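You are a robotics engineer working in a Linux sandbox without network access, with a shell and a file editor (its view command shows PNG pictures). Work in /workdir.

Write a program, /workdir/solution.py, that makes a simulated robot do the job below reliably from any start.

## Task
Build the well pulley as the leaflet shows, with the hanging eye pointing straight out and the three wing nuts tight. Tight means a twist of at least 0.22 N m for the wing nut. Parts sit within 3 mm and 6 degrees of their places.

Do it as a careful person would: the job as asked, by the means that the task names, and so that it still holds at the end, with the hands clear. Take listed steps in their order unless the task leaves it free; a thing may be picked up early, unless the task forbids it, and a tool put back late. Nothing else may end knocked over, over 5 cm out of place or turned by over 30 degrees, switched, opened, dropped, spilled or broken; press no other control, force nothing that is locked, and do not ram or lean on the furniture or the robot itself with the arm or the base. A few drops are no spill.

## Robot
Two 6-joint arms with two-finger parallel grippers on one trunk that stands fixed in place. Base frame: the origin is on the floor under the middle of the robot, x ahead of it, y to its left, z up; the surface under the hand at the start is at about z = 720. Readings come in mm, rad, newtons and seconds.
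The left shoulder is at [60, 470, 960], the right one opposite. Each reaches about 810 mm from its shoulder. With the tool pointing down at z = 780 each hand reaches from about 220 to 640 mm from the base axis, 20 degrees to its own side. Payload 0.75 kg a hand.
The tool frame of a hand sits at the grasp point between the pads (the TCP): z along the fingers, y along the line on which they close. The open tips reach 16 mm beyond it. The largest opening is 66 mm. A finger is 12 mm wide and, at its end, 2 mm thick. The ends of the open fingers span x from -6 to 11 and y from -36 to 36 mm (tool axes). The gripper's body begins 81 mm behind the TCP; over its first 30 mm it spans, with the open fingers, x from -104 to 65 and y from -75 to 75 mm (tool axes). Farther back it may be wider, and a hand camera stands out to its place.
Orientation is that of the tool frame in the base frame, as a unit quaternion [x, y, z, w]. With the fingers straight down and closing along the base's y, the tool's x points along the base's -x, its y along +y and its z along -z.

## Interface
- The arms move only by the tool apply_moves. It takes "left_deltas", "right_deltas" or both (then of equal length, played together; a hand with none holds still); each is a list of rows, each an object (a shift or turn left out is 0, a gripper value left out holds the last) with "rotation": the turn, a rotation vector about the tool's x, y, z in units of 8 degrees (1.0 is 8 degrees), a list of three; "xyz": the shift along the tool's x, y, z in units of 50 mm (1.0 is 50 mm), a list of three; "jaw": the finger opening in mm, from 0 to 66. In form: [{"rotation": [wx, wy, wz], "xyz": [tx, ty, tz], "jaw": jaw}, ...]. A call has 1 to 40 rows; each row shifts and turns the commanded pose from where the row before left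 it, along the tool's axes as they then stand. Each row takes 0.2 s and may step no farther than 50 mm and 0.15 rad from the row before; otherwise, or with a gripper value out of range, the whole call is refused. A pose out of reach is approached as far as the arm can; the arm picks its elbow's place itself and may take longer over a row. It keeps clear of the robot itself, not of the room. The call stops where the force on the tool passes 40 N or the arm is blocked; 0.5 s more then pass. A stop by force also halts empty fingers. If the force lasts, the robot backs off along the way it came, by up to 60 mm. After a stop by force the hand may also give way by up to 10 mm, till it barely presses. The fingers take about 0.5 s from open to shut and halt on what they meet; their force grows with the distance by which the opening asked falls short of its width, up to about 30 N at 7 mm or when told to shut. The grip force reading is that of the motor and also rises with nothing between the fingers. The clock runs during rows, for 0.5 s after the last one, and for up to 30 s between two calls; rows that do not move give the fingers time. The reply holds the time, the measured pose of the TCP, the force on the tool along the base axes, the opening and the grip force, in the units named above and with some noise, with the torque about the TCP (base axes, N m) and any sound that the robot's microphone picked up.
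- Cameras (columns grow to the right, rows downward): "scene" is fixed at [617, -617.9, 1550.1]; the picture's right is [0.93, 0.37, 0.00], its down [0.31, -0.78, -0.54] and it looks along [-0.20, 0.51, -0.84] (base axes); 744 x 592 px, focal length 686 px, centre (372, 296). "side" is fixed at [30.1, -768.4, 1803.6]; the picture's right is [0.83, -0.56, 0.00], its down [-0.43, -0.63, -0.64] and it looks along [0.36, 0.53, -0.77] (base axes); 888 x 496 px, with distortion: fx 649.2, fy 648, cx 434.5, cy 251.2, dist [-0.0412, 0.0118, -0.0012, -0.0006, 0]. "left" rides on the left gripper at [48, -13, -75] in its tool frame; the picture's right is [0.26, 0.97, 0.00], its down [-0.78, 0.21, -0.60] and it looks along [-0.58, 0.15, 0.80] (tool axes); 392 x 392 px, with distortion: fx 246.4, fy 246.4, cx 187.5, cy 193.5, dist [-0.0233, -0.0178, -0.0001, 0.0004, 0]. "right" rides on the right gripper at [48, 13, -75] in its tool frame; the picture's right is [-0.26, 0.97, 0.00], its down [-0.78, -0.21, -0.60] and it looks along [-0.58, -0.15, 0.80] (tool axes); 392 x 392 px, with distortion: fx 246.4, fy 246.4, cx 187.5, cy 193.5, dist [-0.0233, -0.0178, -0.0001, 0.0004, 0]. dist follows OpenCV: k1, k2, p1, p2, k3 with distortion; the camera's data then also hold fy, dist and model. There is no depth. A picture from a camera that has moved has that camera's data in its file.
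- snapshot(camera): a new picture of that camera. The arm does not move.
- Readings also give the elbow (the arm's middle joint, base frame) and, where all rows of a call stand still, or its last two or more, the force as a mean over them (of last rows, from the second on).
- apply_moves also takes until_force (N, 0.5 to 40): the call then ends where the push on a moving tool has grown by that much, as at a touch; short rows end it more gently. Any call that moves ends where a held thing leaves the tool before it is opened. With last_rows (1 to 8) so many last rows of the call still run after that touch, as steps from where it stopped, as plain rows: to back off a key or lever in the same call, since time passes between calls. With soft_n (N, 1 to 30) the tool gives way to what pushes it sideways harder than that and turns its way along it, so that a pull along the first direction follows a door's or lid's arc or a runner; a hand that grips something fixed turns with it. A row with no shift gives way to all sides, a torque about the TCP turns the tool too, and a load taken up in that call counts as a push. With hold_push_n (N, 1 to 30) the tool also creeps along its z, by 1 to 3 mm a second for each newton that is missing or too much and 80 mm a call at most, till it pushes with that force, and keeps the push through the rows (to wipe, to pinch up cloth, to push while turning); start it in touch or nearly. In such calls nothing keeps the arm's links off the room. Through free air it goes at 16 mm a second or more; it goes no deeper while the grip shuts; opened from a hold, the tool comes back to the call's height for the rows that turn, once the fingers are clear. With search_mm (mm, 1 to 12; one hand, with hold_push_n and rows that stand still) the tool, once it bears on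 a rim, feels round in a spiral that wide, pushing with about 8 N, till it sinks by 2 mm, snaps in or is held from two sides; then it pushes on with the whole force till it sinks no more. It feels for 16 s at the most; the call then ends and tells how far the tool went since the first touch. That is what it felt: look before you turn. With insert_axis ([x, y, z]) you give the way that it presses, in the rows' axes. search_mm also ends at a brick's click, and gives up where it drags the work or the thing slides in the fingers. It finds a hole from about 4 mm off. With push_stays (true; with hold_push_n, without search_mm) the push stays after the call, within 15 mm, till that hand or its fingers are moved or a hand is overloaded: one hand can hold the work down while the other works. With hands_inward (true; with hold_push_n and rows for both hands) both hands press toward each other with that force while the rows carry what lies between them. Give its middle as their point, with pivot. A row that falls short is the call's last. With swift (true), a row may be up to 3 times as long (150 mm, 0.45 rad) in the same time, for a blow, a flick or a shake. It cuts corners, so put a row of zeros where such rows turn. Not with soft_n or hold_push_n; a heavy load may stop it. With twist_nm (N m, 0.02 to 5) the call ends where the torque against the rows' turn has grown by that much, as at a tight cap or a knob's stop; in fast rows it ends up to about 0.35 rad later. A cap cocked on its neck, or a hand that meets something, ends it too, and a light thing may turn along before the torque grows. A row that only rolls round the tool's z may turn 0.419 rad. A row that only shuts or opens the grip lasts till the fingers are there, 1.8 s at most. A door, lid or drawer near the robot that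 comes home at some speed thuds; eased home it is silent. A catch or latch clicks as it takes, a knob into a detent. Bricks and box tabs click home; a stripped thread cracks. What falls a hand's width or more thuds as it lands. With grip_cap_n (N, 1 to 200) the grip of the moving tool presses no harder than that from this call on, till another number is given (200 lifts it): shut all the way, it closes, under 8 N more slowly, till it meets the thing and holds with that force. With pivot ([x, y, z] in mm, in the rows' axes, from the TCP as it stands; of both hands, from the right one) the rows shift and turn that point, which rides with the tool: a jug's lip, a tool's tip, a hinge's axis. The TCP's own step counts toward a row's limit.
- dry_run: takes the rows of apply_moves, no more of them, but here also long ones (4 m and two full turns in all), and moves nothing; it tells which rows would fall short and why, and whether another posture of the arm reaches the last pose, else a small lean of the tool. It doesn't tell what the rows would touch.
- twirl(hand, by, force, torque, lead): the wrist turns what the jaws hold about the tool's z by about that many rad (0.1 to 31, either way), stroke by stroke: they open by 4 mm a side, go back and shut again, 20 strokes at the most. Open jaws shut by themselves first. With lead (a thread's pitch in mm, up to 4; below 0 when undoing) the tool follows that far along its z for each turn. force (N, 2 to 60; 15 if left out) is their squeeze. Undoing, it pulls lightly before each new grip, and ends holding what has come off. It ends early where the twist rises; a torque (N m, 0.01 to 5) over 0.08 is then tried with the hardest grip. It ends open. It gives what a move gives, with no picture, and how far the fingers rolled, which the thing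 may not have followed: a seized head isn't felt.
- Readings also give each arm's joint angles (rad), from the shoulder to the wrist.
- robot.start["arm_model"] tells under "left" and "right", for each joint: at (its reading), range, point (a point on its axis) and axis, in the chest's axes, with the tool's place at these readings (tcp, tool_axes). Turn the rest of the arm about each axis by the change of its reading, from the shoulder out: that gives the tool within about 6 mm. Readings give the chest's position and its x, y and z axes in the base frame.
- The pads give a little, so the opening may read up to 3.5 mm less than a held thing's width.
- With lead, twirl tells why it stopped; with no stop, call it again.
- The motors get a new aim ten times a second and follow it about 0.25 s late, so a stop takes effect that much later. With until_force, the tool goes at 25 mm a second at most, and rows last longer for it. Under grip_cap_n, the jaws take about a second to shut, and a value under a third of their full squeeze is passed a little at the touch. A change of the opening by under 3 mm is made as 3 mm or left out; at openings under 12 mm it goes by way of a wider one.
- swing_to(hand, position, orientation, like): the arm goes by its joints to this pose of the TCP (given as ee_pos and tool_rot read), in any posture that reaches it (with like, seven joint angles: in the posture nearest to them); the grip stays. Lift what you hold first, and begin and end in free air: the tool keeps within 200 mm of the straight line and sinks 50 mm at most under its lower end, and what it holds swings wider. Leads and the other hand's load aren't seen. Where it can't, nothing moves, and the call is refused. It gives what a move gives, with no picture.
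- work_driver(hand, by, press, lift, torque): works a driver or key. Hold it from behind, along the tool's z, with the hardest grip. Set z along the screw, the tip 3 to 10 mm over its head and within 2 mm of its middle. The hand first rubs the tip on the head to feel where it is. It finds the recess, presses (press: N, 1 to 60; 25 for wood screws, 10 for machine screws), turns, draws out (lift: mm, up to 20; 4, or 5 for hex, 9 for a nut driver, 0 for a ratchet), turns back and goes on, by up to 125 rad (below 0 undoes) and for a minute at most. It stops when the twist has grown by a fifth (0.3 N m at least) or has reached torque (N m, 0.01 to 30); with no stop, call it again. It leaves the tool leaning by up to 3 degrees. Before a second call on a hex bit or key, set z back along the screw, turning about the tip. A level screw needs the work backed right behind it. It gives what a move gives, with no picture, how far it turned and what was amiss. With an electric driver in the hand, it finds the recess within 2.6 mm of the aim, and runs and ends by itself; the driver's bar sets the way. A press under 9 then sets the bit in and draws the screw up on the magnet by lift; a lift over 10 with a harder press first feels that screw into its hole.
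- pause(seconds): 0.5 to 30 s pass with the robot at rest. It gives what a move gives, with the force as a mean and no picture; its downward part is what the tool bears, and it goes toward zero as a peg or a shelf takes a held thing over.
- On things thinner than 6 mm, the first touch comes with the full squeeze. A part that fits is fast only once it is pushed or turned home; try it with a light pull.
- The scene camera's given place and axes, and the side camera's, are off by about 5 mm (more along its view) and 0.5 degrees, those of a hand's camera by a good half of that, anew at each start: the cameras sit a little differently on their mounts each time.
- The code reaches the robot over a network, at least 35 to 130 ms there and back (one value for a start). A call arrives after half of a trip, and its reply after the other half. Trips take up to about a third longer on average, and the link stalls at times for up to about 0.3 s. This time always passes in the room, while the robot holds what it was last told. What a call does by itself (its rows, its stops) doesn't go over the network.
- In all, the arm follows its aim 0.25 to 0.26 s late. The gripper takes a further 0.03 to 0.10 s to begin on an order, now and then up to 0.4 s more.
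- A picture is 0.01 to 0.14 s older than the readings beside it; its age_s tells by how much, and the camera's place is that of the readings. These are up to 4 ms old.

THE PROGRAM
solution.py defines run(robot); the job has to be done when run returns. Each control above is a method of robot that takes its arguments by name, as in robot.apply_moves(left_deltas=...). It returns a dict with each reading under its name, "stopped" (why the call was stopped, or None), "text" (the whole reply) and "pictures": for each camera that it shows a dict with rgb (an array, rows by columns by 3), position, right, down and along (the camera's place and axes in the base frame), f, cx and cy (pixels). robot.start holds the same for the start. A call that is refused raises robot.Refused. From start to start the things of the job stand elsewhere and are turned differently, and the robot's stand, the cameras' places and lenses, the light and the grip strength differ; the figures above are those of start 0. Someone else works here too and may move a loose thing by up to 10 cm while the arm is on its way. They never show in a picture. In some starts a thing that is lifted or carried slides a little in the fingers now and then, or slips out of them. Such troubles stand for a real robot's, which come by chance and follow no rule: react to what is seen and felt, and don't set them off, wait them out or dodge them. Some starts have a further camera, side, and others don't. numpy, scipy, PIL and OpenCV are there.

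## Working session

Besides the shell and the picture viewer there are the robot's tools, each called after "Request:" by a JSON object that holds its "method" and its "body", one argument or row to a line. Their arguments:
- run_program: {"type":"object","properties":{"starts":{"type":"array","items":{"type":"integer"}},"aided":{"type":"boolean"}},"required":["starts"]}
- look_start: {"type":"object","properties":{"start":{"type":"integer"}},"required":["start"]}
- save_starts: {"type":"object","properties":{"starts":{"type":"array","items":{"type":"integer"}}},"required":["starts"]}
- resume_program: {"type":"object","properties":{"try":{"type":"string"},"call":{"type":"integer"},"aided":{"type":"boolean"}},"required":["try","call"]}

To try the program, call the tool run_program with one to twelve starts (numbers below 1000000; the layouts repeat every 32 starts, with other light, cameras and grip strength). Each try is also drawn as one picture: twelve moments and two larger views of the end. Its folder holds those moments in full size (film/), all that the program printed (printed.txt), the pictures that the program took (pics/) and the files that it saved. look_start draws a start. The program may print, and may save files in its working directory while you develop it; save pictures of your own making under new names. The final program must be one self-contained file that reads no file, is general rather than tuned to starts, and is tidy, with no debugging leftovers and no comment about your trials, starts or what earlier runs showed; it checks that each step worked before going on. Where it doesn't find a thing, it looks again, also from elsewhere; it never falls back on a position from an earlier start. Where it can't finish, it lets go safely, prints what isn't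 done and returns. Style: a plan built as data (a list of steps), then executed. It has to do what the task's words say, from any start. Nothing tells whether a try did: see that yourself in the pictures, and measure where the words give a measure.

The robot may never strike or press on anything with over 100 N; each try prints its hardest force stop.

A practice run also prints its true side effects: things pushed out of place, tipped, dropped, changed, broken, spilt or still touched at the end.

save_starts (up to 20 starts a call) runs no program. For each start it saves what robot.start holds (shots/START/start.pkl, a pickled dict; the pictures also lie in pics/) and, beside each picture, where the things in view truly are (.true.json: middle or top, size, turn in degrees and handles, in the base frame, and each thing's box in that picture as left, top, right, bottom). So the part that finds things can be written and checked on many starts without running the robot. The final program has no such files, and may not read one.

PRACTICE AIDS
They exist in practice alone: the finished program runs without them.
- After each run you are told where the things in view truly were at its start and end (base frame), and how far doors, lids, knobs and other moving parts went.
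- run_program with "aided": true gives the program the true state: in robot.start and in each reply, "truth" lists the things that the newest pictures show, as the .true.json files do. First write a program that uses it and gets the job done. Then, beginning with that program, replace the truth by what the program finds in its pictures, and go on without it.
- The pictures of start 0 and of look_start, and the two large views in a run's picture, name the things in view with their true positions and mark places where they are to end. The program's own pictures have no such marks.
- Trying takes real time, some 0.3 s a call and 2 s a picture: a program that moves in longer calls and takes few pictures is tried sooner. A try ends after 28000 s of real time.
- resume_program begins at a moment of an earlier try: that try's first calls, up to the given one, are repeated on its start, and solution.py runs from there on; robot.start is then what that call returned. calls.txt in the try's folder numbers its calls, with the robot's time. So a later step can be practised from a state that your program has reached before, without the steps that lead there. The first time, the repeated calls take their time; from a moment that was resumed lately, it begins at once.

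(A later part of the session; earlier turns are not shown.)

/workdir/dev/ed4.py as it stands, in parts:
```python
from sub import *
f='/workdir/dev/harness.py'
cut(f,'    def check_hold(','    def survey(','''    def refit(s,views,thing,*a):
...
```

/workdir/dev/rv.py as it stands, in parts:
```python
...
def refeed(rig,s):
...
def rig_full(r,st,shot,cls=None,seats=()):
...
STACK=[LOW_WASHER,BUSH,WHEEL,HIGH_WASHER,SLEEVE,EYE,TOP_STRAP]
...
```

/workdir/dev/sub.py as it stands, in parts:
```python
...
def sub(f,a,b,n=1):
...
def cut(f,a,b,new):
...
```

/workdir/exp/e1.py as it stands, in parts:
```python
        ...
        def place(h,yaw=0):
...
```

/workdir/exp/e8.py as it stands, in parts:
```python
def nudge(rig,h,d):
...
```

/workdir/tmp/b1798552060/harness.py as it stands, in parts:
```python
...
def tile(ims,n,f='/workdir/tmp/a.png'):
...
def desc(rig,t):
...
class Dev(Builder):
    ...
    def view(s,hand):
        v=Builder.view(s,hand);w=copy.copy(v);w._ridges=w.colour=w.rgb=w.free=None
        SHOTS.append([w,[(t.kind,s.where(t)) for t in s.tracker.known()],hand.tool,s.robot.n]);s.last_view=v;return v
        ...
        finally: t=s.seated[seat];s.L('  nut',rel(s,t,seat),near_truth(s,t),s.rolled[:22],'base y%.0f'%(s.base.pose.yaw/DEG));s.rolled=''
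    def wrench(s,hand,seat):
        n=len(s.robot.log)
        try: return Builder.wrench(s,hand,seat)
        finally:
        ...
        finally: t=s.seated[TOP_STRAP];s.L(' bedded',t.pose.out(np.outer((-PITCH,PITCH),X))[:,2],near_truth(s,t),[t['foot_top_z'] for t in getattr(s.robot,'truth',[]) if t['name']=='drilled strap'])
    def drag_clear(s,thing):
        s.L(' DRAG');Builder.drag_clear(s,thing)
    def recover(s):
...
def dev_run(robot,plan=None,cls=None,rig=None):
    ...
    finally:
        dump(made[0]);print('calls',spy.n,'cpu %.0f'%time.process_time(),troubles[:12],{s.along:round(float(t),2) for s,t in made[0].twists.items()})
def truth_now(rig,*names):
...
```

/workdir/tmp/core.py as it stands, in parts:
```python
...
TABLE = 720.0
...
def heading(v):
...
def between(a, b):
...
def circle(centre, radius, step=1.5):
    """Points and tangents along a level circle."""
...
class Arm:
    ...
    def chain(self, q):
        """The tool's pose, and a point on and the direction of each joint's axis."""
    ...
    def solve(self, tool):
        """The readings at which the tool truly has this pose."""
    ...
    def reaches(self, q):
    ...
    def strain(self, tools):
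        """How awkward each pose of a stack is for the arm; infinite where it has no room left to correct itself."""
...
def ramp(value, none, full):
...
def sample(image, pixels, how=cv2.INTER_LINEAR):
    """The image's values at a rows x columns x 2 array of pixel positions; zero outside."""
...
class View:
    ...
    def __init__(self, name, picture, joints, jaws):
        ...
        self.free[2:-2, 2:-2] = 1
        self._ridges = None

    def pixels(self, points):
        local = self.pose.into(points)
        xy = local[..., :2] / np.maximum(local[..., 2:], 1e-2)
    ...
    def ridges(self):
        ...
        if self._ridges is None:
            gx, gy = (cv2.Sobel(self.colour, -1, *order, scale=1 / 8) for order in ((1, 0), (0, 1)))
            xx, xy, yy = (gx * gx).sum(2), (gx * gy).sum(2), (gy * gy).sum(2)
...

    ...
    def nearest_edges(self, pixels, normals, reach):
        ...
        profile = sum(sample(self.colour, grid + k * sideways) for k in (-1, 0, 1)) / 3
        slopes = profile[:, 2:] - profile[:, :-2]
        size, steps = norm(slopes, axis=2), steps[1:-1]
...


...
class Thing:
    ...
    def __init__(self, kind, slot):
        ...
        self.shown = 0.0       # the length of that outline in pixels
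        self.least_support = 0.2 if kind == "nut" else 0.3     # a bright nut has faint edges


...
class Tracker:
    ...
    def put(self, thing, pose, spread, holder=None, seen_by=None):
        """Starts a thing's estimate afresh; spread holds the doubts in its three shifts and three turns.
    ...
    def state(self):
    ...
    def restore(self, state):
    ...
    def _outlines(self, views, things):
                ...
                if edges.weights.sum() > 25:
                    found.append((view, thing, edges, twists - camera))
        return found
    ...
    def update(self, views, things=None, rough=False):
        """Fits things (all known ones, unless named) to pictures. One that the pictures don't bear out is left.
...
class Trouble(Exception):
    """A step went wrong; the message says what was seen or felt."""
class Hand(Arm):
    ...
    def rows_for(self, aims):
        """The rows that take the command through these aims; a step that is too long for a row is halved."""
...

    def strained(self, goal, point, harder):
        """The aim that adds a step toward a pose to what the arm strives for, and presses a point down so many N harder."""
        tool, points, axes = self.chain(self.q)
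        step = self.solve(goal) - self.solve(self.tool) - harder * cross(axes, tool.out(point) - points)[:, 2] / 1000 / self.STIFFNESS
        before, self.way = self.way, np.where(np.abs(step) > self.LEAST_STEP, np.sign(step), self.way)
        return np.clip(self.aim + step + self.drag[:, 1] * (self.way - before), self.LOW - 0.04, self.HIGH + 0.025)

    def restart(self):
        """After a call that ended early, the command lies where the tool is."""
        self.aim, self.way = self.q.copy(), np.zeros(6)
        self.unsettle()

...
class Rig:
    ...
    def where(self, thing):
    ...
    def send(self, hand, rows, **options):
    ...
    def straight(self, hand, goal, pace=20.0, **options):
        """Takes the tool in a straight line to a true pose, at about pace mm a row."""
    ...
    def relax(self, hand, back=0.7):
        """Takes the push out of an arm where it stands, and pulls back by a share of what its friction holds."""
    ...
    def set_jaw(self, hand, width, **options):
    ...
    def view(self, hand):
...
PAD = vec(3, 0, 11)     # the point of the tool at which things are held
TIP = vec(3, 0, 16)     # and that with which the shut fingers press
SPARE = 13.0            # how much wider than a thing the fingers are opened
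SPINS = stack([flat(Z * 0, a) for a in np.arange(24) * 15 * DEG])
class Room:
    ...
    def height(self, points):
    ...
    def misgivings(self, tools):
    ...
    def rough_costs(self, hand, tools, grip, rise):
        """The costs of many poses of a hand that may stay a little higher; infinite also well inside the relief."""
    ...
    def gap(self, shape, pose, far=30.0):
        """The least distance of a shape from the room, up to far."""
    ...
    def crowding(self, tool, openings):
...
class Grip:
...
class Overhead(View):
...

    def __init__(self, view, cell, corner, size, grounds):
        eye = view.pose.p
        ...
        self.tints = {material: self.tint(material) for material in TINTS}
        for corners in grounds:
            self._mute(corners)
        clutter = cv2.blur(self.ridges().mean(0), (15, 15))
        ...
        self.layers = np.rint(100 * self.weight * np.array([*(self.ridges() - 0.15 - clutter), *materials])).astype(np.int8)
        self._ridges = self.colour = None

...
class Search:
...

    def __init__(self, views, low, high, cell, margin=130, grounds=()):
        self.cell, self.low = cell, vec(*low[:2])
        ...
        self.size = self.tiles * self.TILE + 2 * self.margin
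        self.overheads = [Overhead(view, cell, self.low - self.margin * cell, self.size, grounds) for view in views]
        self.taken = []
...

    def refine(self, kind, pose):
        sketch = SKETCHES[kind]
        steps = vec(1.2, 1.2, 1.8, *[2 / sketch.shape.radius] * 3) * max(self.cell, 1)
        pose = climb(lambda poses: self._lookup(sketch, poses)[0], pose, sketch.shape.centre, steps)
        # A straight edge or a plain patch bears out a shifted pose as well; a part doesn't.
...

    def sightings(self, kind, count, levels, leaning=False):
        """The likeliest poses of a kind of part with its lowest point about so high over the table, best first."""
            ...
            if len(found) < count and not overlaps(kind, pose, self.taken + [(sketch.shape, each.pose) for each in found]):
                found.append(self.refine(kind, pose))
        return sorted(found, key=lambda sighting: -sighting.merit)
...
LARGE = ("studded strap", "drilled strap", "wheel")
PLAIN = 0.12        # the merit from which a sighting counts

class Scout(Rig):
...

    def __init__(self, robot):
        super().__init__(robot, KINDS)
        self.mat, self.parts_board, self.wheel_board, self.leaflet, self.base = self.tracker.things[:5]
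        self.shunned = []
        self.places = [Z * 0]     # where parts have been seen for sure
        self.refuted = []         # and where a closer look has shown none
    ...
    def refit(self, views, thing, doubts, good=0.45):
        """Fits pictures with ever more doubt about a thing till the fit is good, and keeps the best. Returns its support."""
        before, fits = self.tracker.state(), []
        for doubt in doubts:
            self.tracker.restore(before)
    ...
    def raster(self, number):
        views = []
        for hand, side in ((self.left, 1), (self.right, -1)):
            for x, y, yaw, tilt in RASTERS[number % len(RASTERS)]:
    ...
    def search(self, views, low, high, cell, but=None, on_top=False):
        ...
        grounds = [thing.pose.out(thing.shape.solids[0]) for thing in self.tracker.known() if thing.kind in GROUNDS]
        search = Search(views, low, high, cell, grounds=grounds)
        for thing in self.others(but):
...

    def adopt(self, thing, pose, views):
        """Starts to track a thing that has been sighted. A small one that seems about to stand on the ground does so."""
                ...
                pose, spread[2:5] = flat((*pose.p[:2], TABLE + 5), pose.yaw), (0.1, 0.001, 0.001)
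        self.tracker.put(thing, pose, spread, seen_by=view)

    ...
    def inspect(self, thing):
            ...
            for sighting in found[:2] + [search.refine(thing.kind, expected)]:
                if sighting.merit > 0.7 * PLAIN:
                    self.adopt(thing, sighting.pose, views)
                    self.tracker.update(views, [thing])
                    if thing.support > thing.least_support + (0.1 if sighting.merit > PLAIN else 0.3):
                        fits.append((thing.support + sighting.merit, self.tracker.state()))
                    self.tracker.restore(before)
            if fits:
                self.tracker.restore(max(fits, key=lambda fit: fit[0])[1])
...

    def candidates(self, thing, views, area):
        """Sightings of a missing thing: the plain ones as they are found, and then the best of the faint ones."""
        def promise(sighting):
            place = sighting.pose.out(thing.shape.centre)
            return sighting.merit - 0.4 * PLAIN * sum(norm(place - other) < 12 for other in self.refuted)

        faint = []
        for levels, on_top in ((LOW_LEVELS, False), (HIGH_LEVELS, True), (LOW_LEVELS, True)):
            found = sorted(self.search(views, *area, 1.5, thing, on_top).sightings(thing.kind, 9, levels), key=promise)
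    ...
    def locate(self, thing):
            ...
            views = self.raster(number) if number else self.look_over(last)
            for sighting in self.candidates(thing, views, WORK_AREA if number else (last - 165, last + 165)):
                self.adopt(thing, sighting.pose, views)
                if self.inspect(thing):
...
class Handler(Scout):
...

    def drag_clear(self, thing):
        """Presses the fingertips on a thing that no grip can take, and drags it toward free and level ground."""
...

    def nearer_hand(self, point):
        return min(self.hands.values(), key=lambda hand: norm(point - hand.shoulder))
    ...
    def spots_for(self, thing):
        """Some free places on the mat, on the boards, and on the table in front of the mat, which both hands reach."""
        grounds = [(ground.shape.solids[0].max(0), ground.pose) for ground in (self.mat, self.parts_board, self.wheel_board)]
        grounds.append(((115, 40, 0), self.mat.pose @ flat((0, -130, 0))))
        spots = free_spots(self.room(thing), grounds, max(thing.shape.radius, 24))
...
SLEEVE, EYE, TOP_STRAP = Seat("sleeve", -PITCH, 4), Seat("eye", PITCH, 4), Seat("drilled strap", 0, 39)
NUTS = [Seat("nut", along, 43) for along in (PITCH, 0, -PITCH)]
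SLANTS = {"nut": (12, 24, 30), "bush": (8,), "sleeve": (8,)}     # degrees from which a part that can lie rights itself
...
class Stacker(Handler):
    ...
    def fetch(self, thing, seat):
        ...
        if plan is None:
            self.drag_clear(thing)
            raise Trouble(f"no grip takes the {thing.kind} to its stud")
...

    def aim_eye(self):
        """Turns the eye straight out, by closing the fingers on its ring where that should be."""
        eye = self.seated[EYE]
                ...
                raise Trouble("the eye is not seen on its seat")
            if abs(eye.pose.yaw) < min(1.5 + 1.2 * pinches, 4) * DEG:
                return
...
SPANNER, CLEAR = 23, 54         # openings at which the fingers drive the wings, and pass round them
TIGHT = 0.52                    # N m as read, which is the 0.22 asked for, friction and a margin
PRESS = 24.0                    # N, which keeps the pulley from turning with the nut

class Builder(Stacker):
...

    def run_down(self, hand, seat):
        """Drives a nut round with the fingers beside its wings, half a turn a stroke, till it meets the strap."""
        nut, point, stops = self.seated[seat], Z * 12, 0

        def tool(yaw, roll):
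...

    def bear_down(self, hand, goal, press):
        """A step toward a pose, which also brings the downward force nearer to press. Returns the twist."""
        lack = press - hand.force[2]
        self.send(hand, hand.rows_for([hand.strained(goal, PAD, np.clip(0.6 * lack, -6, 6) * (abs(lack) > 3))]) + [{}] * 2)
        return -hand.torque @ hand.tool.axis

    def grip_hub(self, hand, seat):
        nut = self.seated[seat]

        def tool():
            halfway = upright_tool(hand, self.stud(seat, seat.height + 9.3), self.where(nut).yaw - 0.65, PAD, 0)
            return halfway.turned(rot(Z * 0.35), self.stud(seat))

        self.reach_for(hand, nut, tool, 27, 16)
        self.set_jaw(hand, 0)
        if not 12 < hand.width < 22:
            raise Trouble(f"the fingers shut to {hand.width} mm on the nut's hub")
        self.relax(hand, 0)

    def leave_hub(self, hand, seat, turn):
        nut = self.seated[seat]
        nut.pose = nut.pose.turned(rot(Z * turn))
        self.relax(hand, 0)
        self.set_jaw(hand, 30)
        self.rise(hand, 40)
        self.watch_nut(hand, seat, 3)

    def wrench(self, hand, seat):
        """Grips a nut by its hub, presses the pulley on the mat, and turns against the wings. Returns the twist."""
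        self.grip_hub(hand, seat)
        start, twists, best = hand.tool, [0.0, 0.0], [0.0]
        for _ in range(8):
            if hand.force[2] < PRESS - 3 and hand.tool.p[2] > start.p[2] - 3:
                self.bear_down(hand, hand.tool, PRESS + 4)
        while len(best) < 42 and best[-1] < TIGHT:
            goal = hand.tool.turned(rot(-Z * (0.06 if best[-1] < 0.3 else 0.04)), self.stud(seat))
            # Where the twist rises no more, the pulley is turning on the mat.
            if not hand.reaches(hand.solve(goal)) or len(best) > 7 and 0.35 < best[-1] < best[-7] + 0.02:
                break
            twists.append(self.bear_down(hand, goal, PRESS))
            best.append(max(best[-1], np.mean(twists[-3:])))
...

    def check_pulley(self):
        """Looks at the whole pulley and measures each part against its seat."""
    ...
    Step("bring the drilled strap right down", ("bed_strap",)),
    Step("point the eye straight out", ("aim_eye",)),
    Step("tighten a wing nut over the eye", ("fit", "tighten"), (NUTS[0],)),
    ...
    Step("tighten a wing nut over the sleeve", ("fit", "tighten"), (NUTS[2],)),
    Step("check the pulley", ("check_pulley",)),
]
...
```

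View /workdir/tmp/a.png

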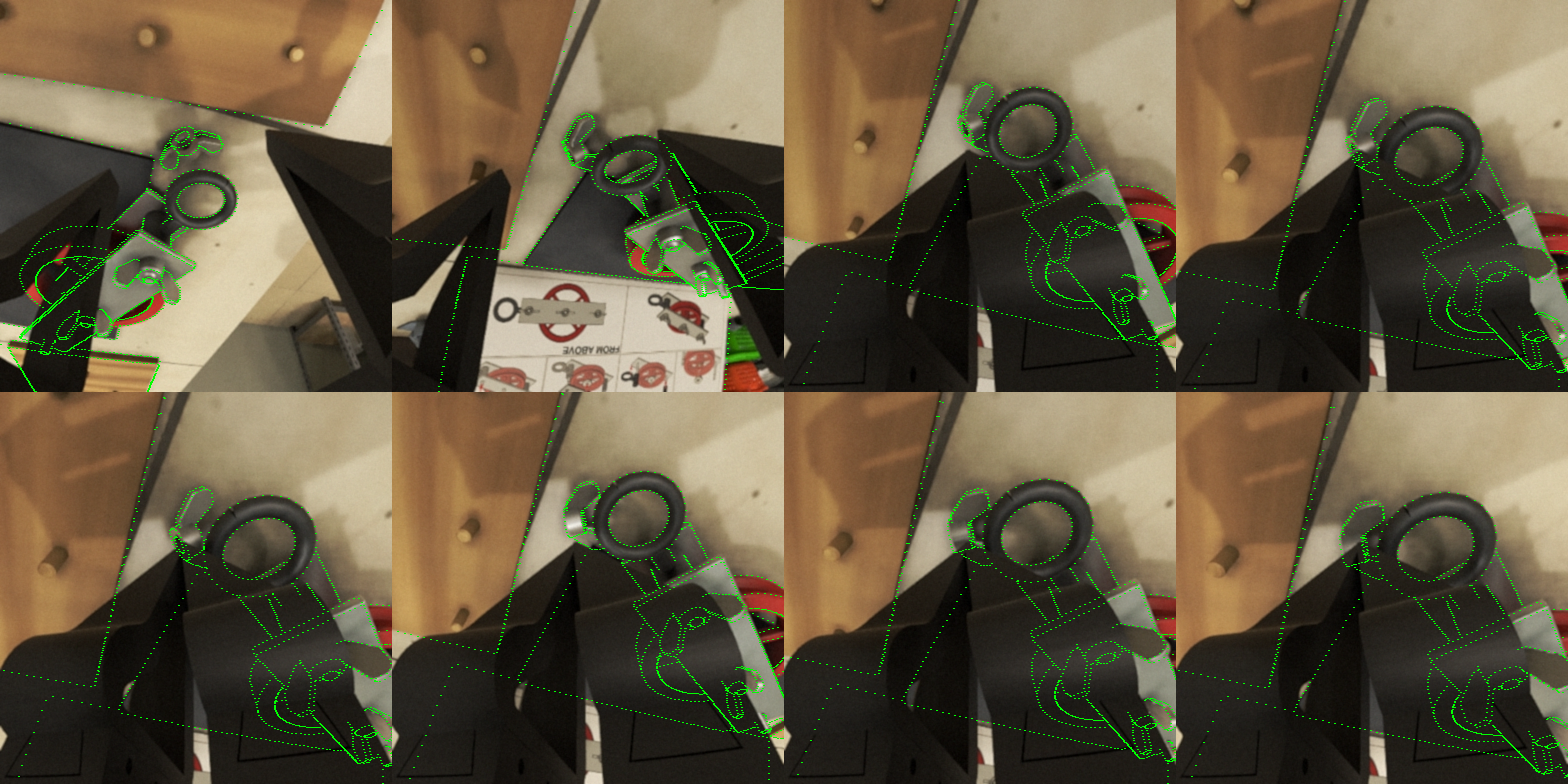

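```bash
cd /workdir/dev; cat sub.py; cp -r ../src ../tmp/src_027; cat > ed6.py <<'E'
from sub import *
# press control
cut('p4','    def strained(self','    def restart(self','''    def strained(self, goal, point, harder):
        """The aim that adds a step toward a pose to what the arm strives for, and bears down on a point so many N harder."""
        tool, points, axes = self.chain(self.q)
        levers = np.c_[cross(axes, tool.out(point) - points) / 1000, axes]
        step = self.solve(goal) - self.solve(self.tool)
        before, self.way = self.way, np.where(np.abs(step) > self.LEAST_STEP, np.sign(step), self.way)
        turning_back = self.drag[:, 1] * (self.way - before)
        harder += np.linalg.solve(levers, self.STIFFNESS * turning_back)[2]
        return np.clip(self.aim + step + turning_back - harder * levers[:, 2] / self.STIFFNESS, self.LOW - 0.04, self.HIGH + 0.025)

''')
sub('p9b','''TIGHT = 0.52                    # N m as read, which is the 0.22 asked for, friction and a margin
''','''TIGHT, SNUG = 0.49, 0.41        # N m as read, aimed at and least: the 0.22 asked for, 0.12 of friction and a margin
''')
sub('p9b','''    def __init__(self, robot):
        super().__init__(robot)
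        self.twists = {}

''','')
sub('p9b','''    def run_down(self, hand, seat):
''','''    def run_down(self, seat):
''')
sub('p9b','''        nut, point, stops = self.seated[seat], Z * 12, 0
''','''        hand, nut, point, stops = self.nearer_hand(self.stud(seat)), self.seated[seat], Z * 12, 0
''')
cut('p9b','    def bear_down(self','    def check_pulley(self','''    def bear_down(self, hand, goal, press):
        """A step toward a pose, which also brings the downward force nearer to press. Returns the twist."""
        lack = press - hand.force[2]
        self.send(hand, hand.rows_for([hand.strained(goal, PAD, np.clip(0.6 * lack, -8, 7) * (abs(lack) > 2))]) + [{}] * 2)
        return -hand.torque @ hand.tool.axis

    def wrench(self, hand, seat, press):
        """Grips a nut by its hub, presses the pulley on the mat, and turns against the wings. Returns the twist."""
        nut = self.seated[seat]

        def tool():
            halfway = upright_tool(hand, self.stud(seat, seat.height + 8.3), self.where(nut).yaw - 0.65, PAD, 0)
            return halfway.turned(rot(Z * 0.35), self.stud(seat))

        self.reach_for(hand, nut, tool, 27, 17)
        self.set_jaw(hand, 0)
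        if not 12 < hand.width < 22:
            raise Trouble(f"the fingers shut to {hand.width} mm on the nut's hub")
        self.relax(hand, 0)
        start, twists, best = hand.tool, [0.0, 0.0], [0.0]
        for _ in range(8):
            if hand.force[2] < press - 4 and hand.tool.p[2] > start.p[2] - 7:
                self.bear_down(hand, hand.tool, press + 3)
        while len(best) < 42 and best[-1] < TIGHT:
            goal = hand.tool.turned(rot(-Z * (0.06 if best[-1] < 0.3 else 0.04)), self.stud(seat))
            # Where the twist rises no more, the pulley is turning on the mat.
            if not hand.reaches(hand.solve(goal)) or len(best) > 7 and 0.35 < best[-1] < best[-7] + 0.02:
                break
            twists.append(self.bear_down(hand, goal, press))
            best.append(max(best[-1], np.mean(twists[-3:])))
        nut.pose = nut.pose.turned(rot(Z * rotvec(hand.tool.R @ start.R.T)[2] * 0.8))
        self.relax(hand, 0)
        self.set_jaw(hand, 30)
        self.rise(hand, 40)
        self.watch_nut(hand, seat, 3)
        return best[-1]

    def tighten(self, seat):
        for rounds in range(5):
            hand = self.nearer_hand(self.stud(seat))
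            twist = self.wrench(hand, seat, PRESS + 2 * min(rounds, 2))
            if not any(self.measure(seat, each) for each in (hand, None)):
                raise Trouble("the nut is not seen on its stud")
            down = self.seated[seat].pose.p[2] < seat.height + 3
            if twist > SNUG and down:
                return
            if twist < 0.25 or not down:
                self.run_down(seat)
        raise Trouble(f"the nut has not come tight; it took {twist:.2f} N m")

''')
sub('p9a','''    def aim_eye(self):
        """Turns the eye straight out, by closing the fingers on its ring where that should be."""''','''    def aim_eye(self, within):
        """Turns the eye straight out to within some degrees, by closing the fingers on its ring where that should be."""''')
sub('p9a','min(1.5 + 1.2 * pinches, 4) * DEG','min(within + 1.2 * pinches, 4.5) * DEG')
cut('p9c','    Step("point the eye straight out"','    Step("check the pulley"','''    Step("point the eye straight out", ("aim_eye",), (1.5,)),
    Step("run a wing nut down over the eye", ("fit", "run_down"), (EYE_NUT,)),
    Step("run a wing nut down over the wheel", ("fit", "run_down"), (WHEEL_NUT,)),
    Step("run a wing nut down over the sleeve", ("fit", "run_down"), (SLEEVE_NUT,)),
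    Step("see that the eye still points straight out", ("aim_eye",), (3.5,)),
    Step("tighten the nut over the wheel", ("tighten",), (WHEEL_NUT,)),
    Step("tighten the nut over the eye", ("tighten",), (EYE_NUT,)),
    Step("tighten the nut over the sleeve", ("tighten",), (SLEEVE_NUT,)),
    Step("try the nut over the wheel again", ("tighten",), (WHEEL_NUT,)),
    Step("try the nut over the eye again", ("tighten",), (EYE_NUT,)),
    Step("try the nut over the sleeve again", ("tighten",), (SLEEVE_NUT,)),
''')
sub('p9a','NUTS = [Seat("nut", along, 43) for along in (PITCH, 0, -PITCH)]','NUTS = EYE_NUT, WHEEL_NUT, SLEEVE_NUT = [Seat("nut", along, 43) for along in (PITCH, 0, -PITCH)]')
# nudging
cut('p8','    def drag_clear(self','    def nearer_hand(self','''    def nudge(self, thing):
        """Moves a thing that no grip can take toward free and level ground. The fingertips push it, or drag it by its top."""
        room, points, centre = self.room(thing), thing.pose.out(thing.shape.cloud), thing.pose.out(thing.shape.centre)
        about = np.array([way * r for way in SPINS.R[:, 0] for r in (0.5 * thing.shape.radius, thing.shape.radius + 10)])
        hand, top = self.nearer_hand(centre), points[np.argmax(points[:, 2] - 0.5 * norm((points - centre)[:, :2], axis=1))]
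        strokes = []
        for way in SPINS.R[:, 0]:
            blocked = -min(room.gap(thing.shape, thing.pose.shifted(way * far + Z * 2), 0) for far in (8, 16, 24))
            cost = 2 * blocked + np.abs(room.height(centre + 25 * way + about) - points[:, 2].min()).mean() / 2
            behind = centre - way * (((centre - points) @ way).max() + 7)
            behind[2] = room.height(behind + np.outer(range(-6, 44, 3), way)).max() + 1.5
            for R in OUTLOOKS[np.abs(OUTLOOKS[:, :, 1] @ way) < 0.4] if blocked < 2 else ():
                strokes.append((cost + 2.5, Pose(top - R @ TIP, R), 25 * way - 2 * Z, 0))
                if behind[2] < top[2] - 2:
                    strokes.append((cost, Pose(behind - R @ TIP, R), 36 * way, 8))

        def judge(index):
            _, tool, shift, opening = strokes[index]
            return max(room.crowding(tool.shifted(share * shift + Z * 2), [opening]) for share in (0, 0.5, 1)), 0

        tools = stack([stroke[1] for stroke in strokes] or [hand.tool])
        costs = vec(*[stroke[0] for stroke in strokes] or [np.inf]) + hand.strain(tools) + 2 * room.misgivings(tools)
        reach = cheapest(costs, judge, patience=200)
        if reach:
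            _, tool, shift, opening = strokes[reach.index]
            touch = thing.pose.inv() @ tool
            self.shunned.append(tool)
            self.reach_for(hand, thing, lambda: thing.pose @ touch, opening, 3 + top[2] - tool.out(TIP)[2], 1.0 * bool(opening))
            if not opening:
                self.lower(hand, hand.tool.shifted(-Z * 6), PAD, 1.5)
            self.straight(hand, hand.tool.shifted(shift), 4, free=False)
            self.jostle(centre)
            self.tracker.put(thing, thing.pose.shifted(20 * unit(shift * (1, 1, 0))), ASTRAY)
            self.rise(hand, 45)

''')
sub('p9a','self.drag_clear(thing)','self.nudge(thing)')
sub('p8','''        """Some free places on the mat, on the boards, and on the table in front of the mat, which both hands reach."""
        grounds = [(ground.shape.solids[0].max(0), ground.pose) for ground in (self.mat, self.parts_board, self.wheel_board)]
''','''        """Some free places on the boards, on the mat unless the thing is as dark, and on the table in front of the mat."""
        grounds = [self.mat] * (not thing.dark) + [self.parts_board, self.wheel_board]
        grounds = [(ground.shape.solids[0].max(0), ground.pose) for ground in grounds]
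''')
# dark things on the mat
sub('p3','''        self.least_support = 0.2''','''        self.dark = kind in ("sleeve", "eye")
        self.least_support = 0.2''')
sub('p3','''        self._ridges = None

    def pixels(self, points):
        local''','''        self.gain = np.ones_like(self.colour)
        self._ridges = self._lit = None

    def light_up(self):
        """Has faint steps of lightness count as edges wherever all is dark, as on the mat."""
        bright = ramp(self.colour[..., 0], 1.2, 1.4).astype(np.float32)
        dark = (1 - cv2.dilate(bright, np.ones((5, 5)))) * ramp(cv2.blur(bright, (41, 41)), 0.45, 0.25)
        self.gain, self._ridges = (1 + dark[..., None] * vec(1.4, -0.5, -0.5)).astype(np.float32), None

    def lit(self):
        """A copy of the view that is lit up."""
        if self._lit is None:
            self._lit = copy(self)
            self._lit.light_up()
        self._lit.pose = self.pose
        return self._lit

    def pixels(self, points):
        local''')
sub('p3','gx, gy = (cv2.Sobel(self.colour, -1, *order, scale=1 / 8) for','gx, gy = (self.gain * cv2.Sobel(self.colour, -1, *order, scale=1 / 8) for')
sub('p3','slopes = profile[:, 2:] - profile[:, :-2]','slopes = (profile[:, 2:] - profile[:, :-2]) * sample(self.gain, grid[:, 1:-1])')
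sub('p3','found.append((view, thing, edges, twists - camera))','found.append((view.lit() if thing.dark and thing.holder is None else view, thing, edges, twists - camera))')
sub('p6','def __init__(self, view, cell, corner, size, grounds):','def __init__(self, view, cell, corner, size, grounds, lit):')
sub('p6','''        for corners in grounds:
            self._mute''','''        if lit:
            self.light_up()
        for corners in grounds:
            self._mute''')
sub('p6','self._ridges = self.colour = None','self._ridges = self.colour = self.gain = None')
sub('p6','margin=130, grounds=()):','margin=130, grounds=(), lit=False):')
sub('p6','self.size, grounds) for view in views]','self.size, grounds, lit) for view in views]')
sub('p7','search = Search(views, low, high, cell, grounds=grounds)','search = Search(views, low, high, cell, grounds=grounds, lit=but is not None and but.dark)')
sub('p7','''            place = sighting.pose.out(thing.shape.centre)
            return sighting.merit - 0.4 * PLAIN * sum(norm(place - other) < 12 for other in self.refuted)
''','''            place = sighting.pose.out(thing.shape.centre)
            remote = norm(place - last) > 220 and all(ground.shape.distance(ground.pose.into(place[None]))[0] > 80
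                                                      for ground in (self.mat, self.parts_board, self.wheel_board))
            return sighting.merit - 0.4 * PLAIN * sum(norm(place - other) < 12 for other in self.refuted) - remote
''')
sub('p7','def candidates(self, thing, views, area):','def candidates(self, thing, views, area, last):')
sub('p7','(last - 165, last + 165)):\n                self.adopt','(last - 165, last + 165), last):\n                self.adopt')
E
python3 ed6.py; head -30 ../src/p1_geometry.py; cat mk.sh ../exp/full.py; grep -n "def distance" -A14 ../src/p1_geometry.py
```

```text
import glob
def sub(f,a,b,n=1):
    f=glob.glob(f'/workdir/src/{f}*')[0] if '/' not in f else f
    s=open(f).read();assert s.count(a)>=1,(f,a);assert n==0 or s.count(a)==1,('many',f,a);open(f,'w').write(s.replace(a,b))
def cut(f,a,b,new):
    "replace from the start of a up to the start of b"
    f=glob.glob(f'/workdir/src/{f}*')[0] if '/' not in f else f
    s=open(f).read();i=s.index(a);j=s.index(b,i+1) if b else len(s);open(f,'w').write(s[:i]+new+s[j:])
"""Builds the well pulley with two arms.

The hand cameras fit the outlines of known shapes. One Kalman filter holds the places of all things and the
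errors of both arms, so that every picture also calibrates the arm that took it. Lengths are in mm, angles in rad.
"""
import os

os.environ.setdefault("OPENBLAS_NUM_THREADS", "1")

from contextlib import suppress
from dataclasses import dataclass
from functools import cached_property

import cv2
import numpy as np
from scipy.spatial import ConvexHull, cKDTree

cv2.setNumThreads(1)

# ---------------------------------------------------------------------------------------------------- geometry

DEG = np.pi / 180
X, Y, Z = np.eye(3)
TABLE = 720.0
norm = np.linalg.norm


def vec(*values):
    return np.array(values, float)

#!/bin/bash
# mk.sh experiment.py : builds a throw-away solution.py that imports the core from a build folder
cd /workdir
B=tmp/b$(date +%s); mkdir -p $B
cat src/p*.py > $B/core.py; cp dev/harness.py $B/
cp $B/core.py tmp/core.py
( echo "import sys; sys.path.insert(0,'/workdir/$B')"; echo "from harness import *"; cat $1 ) > solution.py
python3 -c "import ast;ast.parse(open('solution.py').read())" && python3 solution.py
def run(robot): dev_run(robot)
209:    def distance(self, points):
210-        """About how far points lie outside the shape; below zero inside."""
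211-        heights = points @ self.planes[:, :3].T + self.planes[:, 3]
212-        return np.maximum.reduceat(heights, self.first_plane, axis=1).min(1)
213-
214-    def hides(self, points, eye, grow=-0.15):
215-        """Which points the shape hides from an eye."""
216-        hidden = np.zeros(len(points), bool)
217-        way = eye - points
218-        along = np.clip(((self.centre - points) * way).sum(1) / (way * way).sum(1), 0, 1)
219-        near = norm(points + way * along[:, None] - self.centre, axis=1) < self.radius + max(grow, 0)
220-        if near.any():
221-            heights = points[near] @ self.planes[:, :3].T + self.planes[:, 3] - grow
222-            slopes = way[near] @ self.planes[:, :3].T
223-            meets = -heights / np.where(slopes == 0, 1e-9, slopes)
```

```bash
cd /workdir/dev; cat > ed7.py <<'E'
from sub import *
sub('p1','from dataclasses import','from copy import copy\nfrom dataclasses import')
sub('p8','.max() + 7)','.max() + 8)')
sub('p8','''            return max(room.crowding(tool.shifted(share * shift + Z * 2), [opening]) for share in (0, 0.5, 1)), 0
''','''            return max(each.crowding(tool.shifted(share * shift + Z * 2), [opening])
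                       for each, share in ((whole if opening else room, 0), (room, 0.5), (room, 1))), 0
''')
sub('p8','''        strokes = []
        for way''','''        whole, strokes = self.room(), []
        for way''')
H='/workdir/dev/harness.py'
sub(H,'''    def drag_clear(s,thing):
        s.L(' DRAG');Builder.drag_clear(s,thing)''','''    def nudge(s,thing):
        s.L(' NUDGE');Builder.nudge(s,thing);s.L(' nudged',desc(s,thing))''')
sub(H,'''    def wrench(s,hand,seat):
        n=len(s.robot.log)
        try: return Builder.wrench(s,hand,seat)''','''    twists={}
    def wrench(s,hand,seat,press):
        n=len(s.robot.log)
        try:
            t=Builder.wrench(s,hand,seat,press);s.twists.setdefault(seat,[]).append(round(float(t),2));return t''')
sub(H,'{s.along:round(float(t),2) for s,t in made[0].twists.items()}','{s.along:t for s,t in made[0].twists.items()}')
sub(H,'w._ridges=w.colour=w.rgb=w.free=None','w._ridges=w.colour=w.rgb=w.free=w.gain=w._lit=None')
E
python3 ed7.py; cd ..; dev/mk.sh exp/full.py; cd dev; cat > q44.py <<'E'
from rv import *
import core
core.LOG=None
# sleeve on the mat: inspect and candidates offline
rig,S,L=rig_full(27,174,83,seats=STACK[:4]);sl=rig.all('sleeve')[0];truth=vec(487,-174,733)
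def views(idx): return [refeed(rig,S[i-1]) for i in idx]
for idx in ((84,85),(86,87),(84,85,86,87)):
    V=views(idx);rig.tracker.update(V,rig.others(sl));exp=sl.pose;centre=exp.out(sl.shape.centre)
    search=rig.search(V,centre-23,centre+23,.75,sl,False)
    for s in search.sightings('sleeve',4,[1,6],leaning=True)[:2]+[search.refine('sleeve',exp)]:
        b=rig.tracker.state();rig.adopt(sl,s.pose,V);rig.tracker.update(V,[sl]);print(idx,'%.2f'%s.merit,desc(rig,sl));rig.tracker.restore(b)
sl.pose=None
for idx in (range(88,93),range(105,110),range(125,137)):
    V=views(idx);rig.tracker.update(V,rig.others(sl))
    print([(c.pose.out(sl.shape.centre).round(),round(c.merit,2)) for c in rig.candidates(sl,V,(truth-165,truth+165),truth)])
E
python3 q44.py
```

```text
(84, 85) 0.09 sleeve [ 486 -181  733] y78 t105 s0.42 
(84, 85) 0.03 sleeve [ 494 -196  743] y-6 t0 s0.35 
(84, 85) 0.03 sleeve [ 487 -173  731] y-132 t86 s0.61 
(86, 87) 0.08 sleeve [ 488 -176  729] y47 t76 s0.55 
(86, 87) 0.02 sleeve [ 507 -170  743] y-1 t0 s0.26 
(86, 87) 0.08 sleeve [ 487 -174  733] y-134 t90 s0.66 
(84, 85, 86, 87) 0.04 sleeve [ 486 -175  726] y48 t83 s0.40 
(84, 85, 86, 87) -0.01 sleeve [ 492 -195  743] y-2 t0 s0.25 
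(84, 85, 86, 87) 0.06 sleeve [ 487 -174  733] y-134 t90 s0.59 
[(array([ 483., -176.,  728.]), np.float64(0.13)), (array([ 483., -176.,  728.]), np.float64(0.13)), (array([ 387., -157.,  756.]), np.float64(0.08)), (array([ 333., -249.,  739.]), np.float64(0.04)), (array([ 333., -249.,  739.]), np.float64(0.04))]
[(array([ 483., -174.,  730.]), np.float64(0.12)), (array([ 483., -174.,  730.]), np.float64(0.12)), (array([423., -64., 733.]), np.float64(0.08))]
[(array([ 483., -175.,  731.]), np.float64(0.18)), (array([ 483., -175.,  731.]), np.float64(0.18)), (array([384., -14., 754.]), np.float64(0.09)), (array([ 482., -176.,  752.]), np.float64(0.09)), (array([355., -83., 751.]), np.float64(0.07))]
```

```bash
cd /workdir/dev; cat > ed8.py <<'E'
from sub import *
sub('p7','''        views = []
        for count in (2, 1):''','''        views, dim = [], thing.dark and self.mat.shape.distance(self.mat.pose.into(centre[None] * (1, 1, 0) + Z * TABLE))[0] < 5
        for count in (2, 1):''')
sub('p7','if sighting.merit > 0.7 * PLAIN:','if sighting.merit > (0.15 if dim else 0.7) * PLAIN:')
sub('p7','(0.1 if sighting.merit > PLAIN else 0.3)','(0.1 if sighting.merit > PLAIN else 0.22 if dim else 0.3)')
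E
python3 ed8.py; cd ..; dev/mk.sh exp/full.py; cd dev; cat > q44.py <<'E'
from rv import *
rig,S,L=rig_full(27,174,83,seats=STACK[:4]);sl=rig.all('sleeve')[0];truth=vec(487,-174,733)
def views(idx): return [refeed(rig,S[i-1]) for i in idx]
sl.pose=None
for idx in (range(88,93),range(105,110),range(125,137)):
    V=views(idx);rig.tracker.update(V,rig.others(sl));c=next(rig.candidates(sl,V,(truth-165,truth+165),truth))
    for j in ((84,85,86),(87,83,85)):
        rig.adopt(sl,c.pose,V);W=views(j);rig.tracker.update(W,rig.others(sl));rig.look_at=lambda pts,*a:W[:len(pts)]
        print(desc(rig,sl),rig.inspect(sl),desc(rig,sl));sl.pose=None
# nudge planning offline
class Stop(Exception): pass
for r,st,sh,seats in ((27,133,264,STACK+NUTS[:2]),(27,133,271,STACK+NUTS[:2]),(27,133,296,STACK+NUTS[:2]),(27,138,211,STACK+NUTS[:2])):
    rig,S,L=rig_full(r,st,sh,seats=seats);n=[t for t in rig.all('nut') if t.holder is None][0]
    def rf(hand,thing,tool,opening,depth,sink):
        t=tool();print('  start',t.out(TIP),'open',opening,'depth %.1f'%depth,'tilt %.0f'%(between(t.axis,-Z)/DEG),'nut',desc(rig,n));raise Stop
    rig.reach_for=rf;t0=time.time()
    for k in range(3):
        try: rig.nudge(n);print('none')
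        except Stop: pass
    print(time.time()-t0)
E
python3 q44.py
```

```text
sleeve [ 483 -176  729] y52 t98 s0.00  False sleeve None
sleeve [ 483 -176  729] y52 t98 s0.00  False sleeve None
sleeve [ 483 -174  729] y38 t77 s0.00  True sleeve [ 485 -163  723] y96 t95 s0.53 
sleeve [ 483 -174  729] y38 t77 s0.53  False sleeve None
sleeve [ 484 -175  730] y41 t88 s0.53  False sleeve None
sleeve [ 484 -175  730] y41 t88 s0.53  True sleeve [ 487 -175  733] y47 t89 s0.54 
  start [ 416.8 -170.2  730.7] open 0 depth 3.0 tilt 30 nut nut [ 417 -170  723] y-142 t108 s0.00 
none
none
3.4241838455200195
  start [ 455.4 -171.3  721.5] open 8 depth 19.9 tilt 0 nut nut [ 430 -178  727] y-143 t119 s0.00 
  start [ 455.4 -171.3  721.5] open 8 depth 19.9 tilt 0 nut nut [ 430 -178  727] y-143 t119 s0.00 
  start [ 455.4 -171.3  721.5] open 8 depth 19.9 tilt 15 nut nut [ 430 -178  727] y-143 t119 s0.00 
0.7406196594238281
none
none
none
0.13120031356811523
  start [ 350.4 -237.6  735.1] open 0 depth 3.0 tilt 0 nut nut [ 352 -238  728] y84 t87 s0.00 
  start [ 350.4 -237.6  735.1] open 0 depth 3.0 tilt 0 nut nut [ 352 -238  728] y84 t87 s0.00 
  start [ 350.4 -237.6  735.1] open 0 depth 3.0 tilt 30 nut nut [ 352 -238  728] y84 t87 s0.00 
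2.4913697242736816
```

```bash
cd /workdir/dev; cat > ed9.py <<'E'
from sub import *
sub('p7','''        views, dim = [], thing.dark and self.mat.shape.distance(self.mat.pose.into(centre[None] * (1, 1, 0) + Z * TABLE))[0] < 5
''','''        views, dim = [], thing.dark and self.mat.shape.distance(self.mat.pose.into(vec(*centre[:2], TABLE)[None]))[0] < 5
''')
cut('p7','            before, fits = self.tracker.state(), []\n            for sighting in found[:2]','            if fits:','''            found = [sighting for sighting in found[:2] + [search.refine(thing.kind, expected)] if sighting.merit > 0.7 * PLAIN]
            # Black on the mat shows so faintly that it has to be taken to rest there.
            resting = search.sightings(thing.kind, 5, [5], freedom=FLAT) if dim else []
            before, fits = self.tracker.state(), []
            for sighting, freedom, margin in ([(each, 1, 0.1 if each.merit > PLAIN else 0.3) for each in found]
                                              + [(each, FLAT, 0.17) for each in resting]):
                self.adopt(thing, sighting.pose, views, freedom)
                self.tracker.update(views, [thing])
                if thing.support > thing.least_support + margin:
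                    fits.append((thing.support + sighting.merit, self.tracker.state()))
                self.tracker.restore(before)
''')
sub('p7','def adopt(self, thing, pose, views):','def adopt(self, thing, pose, views, freedom=1):')
sub('p7','self.tracker.put(thing, pose, spread, seen_by=view)','self.tracker.put(thing, pose, spread * freedom, seen_by=view)')
sub('p6','def refine(self, kind, pose):','def refine(self, kind, pose, freedom=1):')
sub('p6','* max(self.cell, 1)\n','* max(self.cell, 1) * freedom\n')
sub('p6','levels, leaning=False):','levels, leaning=False, freedom=1):')
sub('p6','found.append(self.refine(kind, pose))','found.append(self.refine(kind, pose, freedom))')
sub('p7','PLAIN = 0.12 ','FLAT = vec(1.5, 1.5, 0.1, 0.1, 0.1, 1.5)     # how free a thing is in its shifts and turns while it rests\nPLAIN = 0.12 ')
E
python3 ed9.py; cd ..; dev/mk.sh exp/full.py; cd dev; sed -i 's/((27,133,264,STACK+NUTS\[:2\]),(27,133,271,STACK+NUTS\[:2\]),(27,133,296,STACK+NUTS\[:2\]),(27,138,211/((27,133,265,STACK+NUTS[:2]),(27,133,272,STACK+NUTS[:2]),(27,133,297,STACK+NUTS[:2]),(27,138,212/' q44.py; python3 q44.py
```

```text
sleeve [ 483 -176  729] y52 t98 s0.00  True sleeve [ 487 -175  733] y46 t90 s0.61 
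sleeve [ 483 -176  729] y52 t98 s0.61  True sleeve [ 487 -175  733] y46 t90 s0.57 
sleeve [ 483 -174  729] y38 t77 s0.57  True sleeve [ 487 -175  733] y46 t90 s0.63 
sleeve [ 483 -174  729] y38 t77 s0.63  True sleeve [ 487 -175  733] y46 t90 s0.56 
sleeve [ 484 -175  730] y42 t89 s0.56  True sleeve [ 487 -175  733] y46 t90 s0.63 
sleeve [ 484 -175  730] y42 t89 s0.63  True sleeve [ 487 -175  733] y46 t90 s0.56 
  start [ 419.2 -171.9  738.4] open 0 depth 3.0 tilt 0 nut nut [ 415 -169  727] y-143 t119 s0.00 
  start [ 419.2 -171.9  738.4] open 0 depth 3.0 tilt 0 nut nut [ 415 -169  727] y-143 t119 s0.00 
  start [ 419.2 -171.9  738.4] open 0 depth 3.0 tilt 15 nut nut [ 415 -169  727] y-143 t119 s0.00 
1.449904441833496
  start [ 422.3 -169.1  735.7] open 0 depth 3.0 tilt 15 nut nut [ 421 -169  729] y-142 t86 s0.00 
  start [ 422.3 -169.1  735.7] open 0 depth 3.0 tilt 15 nut nut [ 421 -169  729] y-142 t86 s0.00 
  start [ 422.3 -169.1  735.7] open 0 depth 3.0 tilt 15 nut nut [ 421 -169  729] y-142 t86 s0.00 
2.820523500442505
none
none
none
3.8892736434936523
  start [ 350.2 -237.5  735.5] open 0 depth 3.0 tilt 0 nut nut [ 351 -238  729] y84 t89 s0.00 
  start [ 350.2 -237.5  735.5] open 0 depth 3.0 tilt 0 nut nut [ 351 -238  729] y84 t89 s0.00 
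  start [ 350.2 -237.5  735.5] open 0 depth 3.0 tilt 30 nut nut [ 351 -238  729] y84 t89 s0.00 
2.471522569656372
```

```bash
cd /workdir/dev; cat > q45.py <<'E'
from rv import *
ims=[]
for r,st,sh,seats in ((27,133,265,STACK+NUTS[:2]),(27,133,272,STACK+NUTS[:2]),(27,133,297,STACK+NUTS[:2]),(27,138,212,STACK+NUTS[:2])):
    rig,S,L=rig_full(r,st,sh,seats=seats);n=[t for t in rig.all('nut') if t.holder is None][0];c=n.pose.out(n.shape.centre);room=rig.room(n)
    g=np.dstack([*np.meshgrid(np.arange(-70,70,.4),-np.arange(-70,70,.4)),np.zeros((350,350))])+c
    im=cv2.applyColorMap(np.clip((room.height(g)-720)*5,0,255).astype(np.uint8),cv2.COLORMAP_VIRIDIS)[...,::-1].copy()
    for p in n.pose.out(n.shape.cloud): cv2.circle(im,(int(175+(p[0]-c[0])/.4),int(175-(p[1]-c[1])/.4)),1,(255,0,0))
    ims.append(im);thing=n;points=n.pose.out(n.shape.cloud)
    print(' '.join('%.0f:%.1f'%(heading(way)/DEG,-min(room.gap(thing.shape, thing.pose.shifted(way * far + Z * 2), 0) for far in (8, 16, 24))) for way in SPINS.R[:,0]))
tile(ims,4)
E
python3 q45.py
```

```text
0:2.5 -15:1.5 -30:0.0 -45:1.1 -60:2.9 -75:2.8 -90:3.2 -105:3.6 -120:1.8 -135:0.0 -150:0.0 -165:0.0 -180:0.0 165:0.0 150:0.0 135:0.0 120:0.0 105:0.0 90:1.1 75:1.3 60:2.5 45:2.5 30:2.5 15:2.5
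0:0.0 -15:0.0 -30:0.0 -45:1.6 -60:3.6 -75:3.9 -90:4.0 -105:4.0 -120:2.0 -135:0.0 -150:0.0 -165:0.0 -180:0.0 165:0.0 150:0.0 135:0.0 120:0.0 105:1.4 90:1.9 75:1.8 60:2.1 45:2.2 30:0.6 15:0.0
0:2.3 -15:2.3 -30:0.7 -45:0.0 -60:0.0 -75:0.2 -90:0.4 -105:0.0 -120:0.0 -135:0.0 -150:0.0 -165:0.0 -180:0.0 165:0.0 150:0.0 135:0.0 120:0.0 105:0.7 90:1.8 75:1.8 60:1.8 45:2.3 30:2.3 15:2.3
0:0.0 -15:2.4 -30:4.3 -45:4.3 -60:4.5 -75:4.5 -90:4.5 -105:4.5 -120:4.5 -135:4.4 -150:4.3 -165:4.3 -180:0.3 165:0.0 150:0.0 135:0.0 120:0.0 105:0.0 90:0.0 75:0.0 60:0.0 45:0.0 30:0.0 15:0.0
```

View /workdir/tmp/a.png

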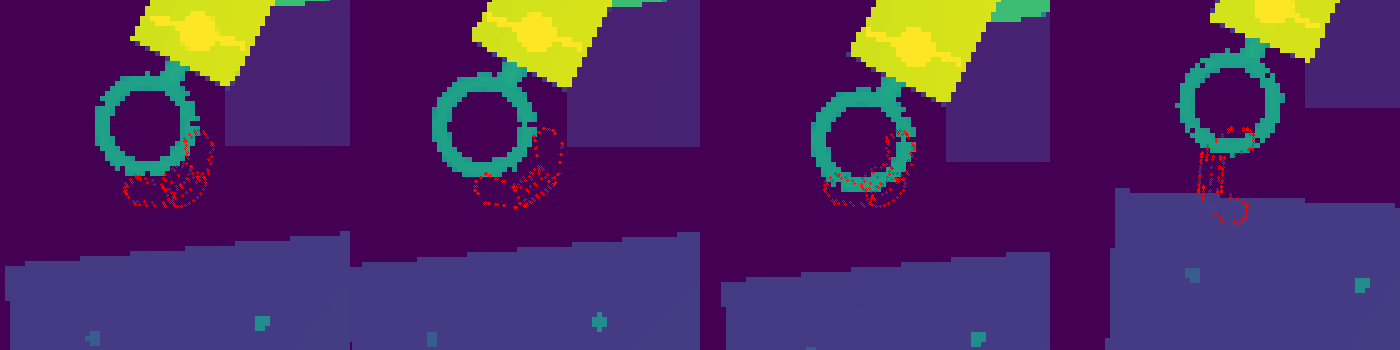

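```bash
cd /workdir/dev; cat > ed10.py <<'E'
from sub import *
cut('p8','    def nudge(self','    def nearer_hand(self','''    def nudge(self, thing):
        """Moves a thing that no grip can take toward free and level ground. The fingertips push it, or drag it by its top."""
        room, points, centre = self.room(thing), thing.pose.out(thing.shape.cloud), thing.pose.out(thing.shape.centre)
        about = np.array([way * r for way in SPINS.R[:, 0] for r in (0.5 * thing.shape.radius, thing.shape.radius + 10)])
        hand, top = self.nearer_hand(centre), points[np.argmax(points[:, 2] - 0.5 * norm((points - centre)[:, :2], axis=1))]
        strokes = [(np.inf, hand.tool, Z)]
        for way in SPINS.R[:, 0]:
            blocked = -min(room.gap(thing.shape, thing.pose.shifted(way * far + Z * 2), 0) for far in (8, 16, 24))
            cost = 2 * blocked + np.abs(room.height(centre + 25 * way + about) - points[:, 2].min()).mean() / 2
            starts = [(cost + 4, top, 25 * way - 2 * Z)]
            for aside in (0, -5, 5, -9, 9):
                line = centre + aside * cross(Z, way)
                met = points[np.abs((points - line) @ cross(Z, way)) < 5]
                behind = line - way * (((line - met) @ way).max(initial=0) + 9)
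                behind[2] = room.height(behind + np.outer(range(-6, 44, 3), way)).max() + 1.5
                if behind[2] < met[:, 2].max(initial=0) - 2:
                    starts.append((cost + abs(aside) / 6, behind, 36 * way))
            for R in OUTLOOKS[np.abs(OUTLOOKS[:, :, 1] @ way) < 0.3] if blocked < 2 else ():
                strokes += [(price, Pose(start - R @ TIP, R), shift) for price, start, shift in starts]
        costs, tools, shifts = zip(*strokes)
        costs = vec(*costs) + 2 * room.misgivings(stack(tools)) + np.max(
            [room.rough_costs(hand, stack(tools).shifted(np.array(shifts) * share), Grip(None, 4 - SPARE), 0) for share in (0, 1)], 0)
        reach = cheapest(costs, lambda index: (max(room.crowding(tools[index].shifted(shifts[index] * share + Z * 2), [4])
                                                   for share in (0, 0.5, 1)), 0), patience=200)
        if reach:
            touch, shift = thing.pose.inv() @ tools[reach.index], shifts[reach.index]
            self.shunned.append(tools[reach.index])
            self.reach_for(hand, thing, lambda: thing.pose @ touch, 4, 3 + top[2] - tools[reach.index].out(TIP)[2], 1.0)
            if shift[2] < 0:
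                self.lower(hand, hand.tool.shifted(-Z * 5), PAD, 1.5)
            self.straight(hand, hand.tool.shifted(shift), 4, free=False)
            self.jostle(centre)
            self.tracker.put(thing, thing.pose.shifted(20 * unit(shift * (1, 1, 0))), ASTRAY)
            self.rise(hand, 45)

''')
E
python3 ed10.py; cd ..; dev/mk.sh exp/full.py; cd dev; sed -i "s/'open',opening/'x',t.R[:,0]*10/" q44.py; python3 q44.py | tail -16
```

```text
  start [ 439.2 -157.8  726.3] x [-7.7 -6.4 -0. ] depth 15.1 tilt 0 nut nut [ 415 -169  727] y-143 t119 s0.00 
  start [ 439.2 -157.8  726.3] x [4.8 8.4 2.6] depth 15.1 tilt 15 nut nut [ 415 -169  727] y-143 t119 s0.00 
  start [ 437.1 -172.4  721.5] x [-9.7 -0.   2.6] depth 19.9 tilt 15 nut nut [ 415 -169  727] y-143 t119 s0.00 
1.139632225036621
  start [ 443.3 -165.8  721.5] x [-9.1 -3.3  2.6] depth 17.2 tilt 15 nut nut [ 421 -169  729] y-142 t86 s0.00 
  start [ 444.6 -157.2  726.3] x [-4.8 -8.4 -2.6] depth 12.4 tilt 15 nut nut [ 421 -169  729] y-142 t86 s0.00 
  start [ 444.6 -157.2  726.3] x [4.8 8.4 2.6] depth 12.4 tilt 15 nut nut [ 421 -169  729] y-142 t86 s0.00 
0.8556654453277588
none
none
none
0.3322627544403076
  start [ 370.  -248.2  730.4] x [-9.1  3.3  2.6] depth 8.1 tilt 15 nut nut [ 351 -238  729] y84 t89 s0.00 
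  start [ 370.  -248.2  730.4] x [ 9.4 -3.4 -0. ] depth 8.1 tilt 0 nut nut [ 351 -238  729] y84 t89 s0.00 
  start [ 332.1 -248.3  730.3] x [-9.4 -3.4  0. ] depth 8.2 tilt 0 nut nut [ 351 -238  729] y84 t89 s0.00 
0.6395137310028076
```

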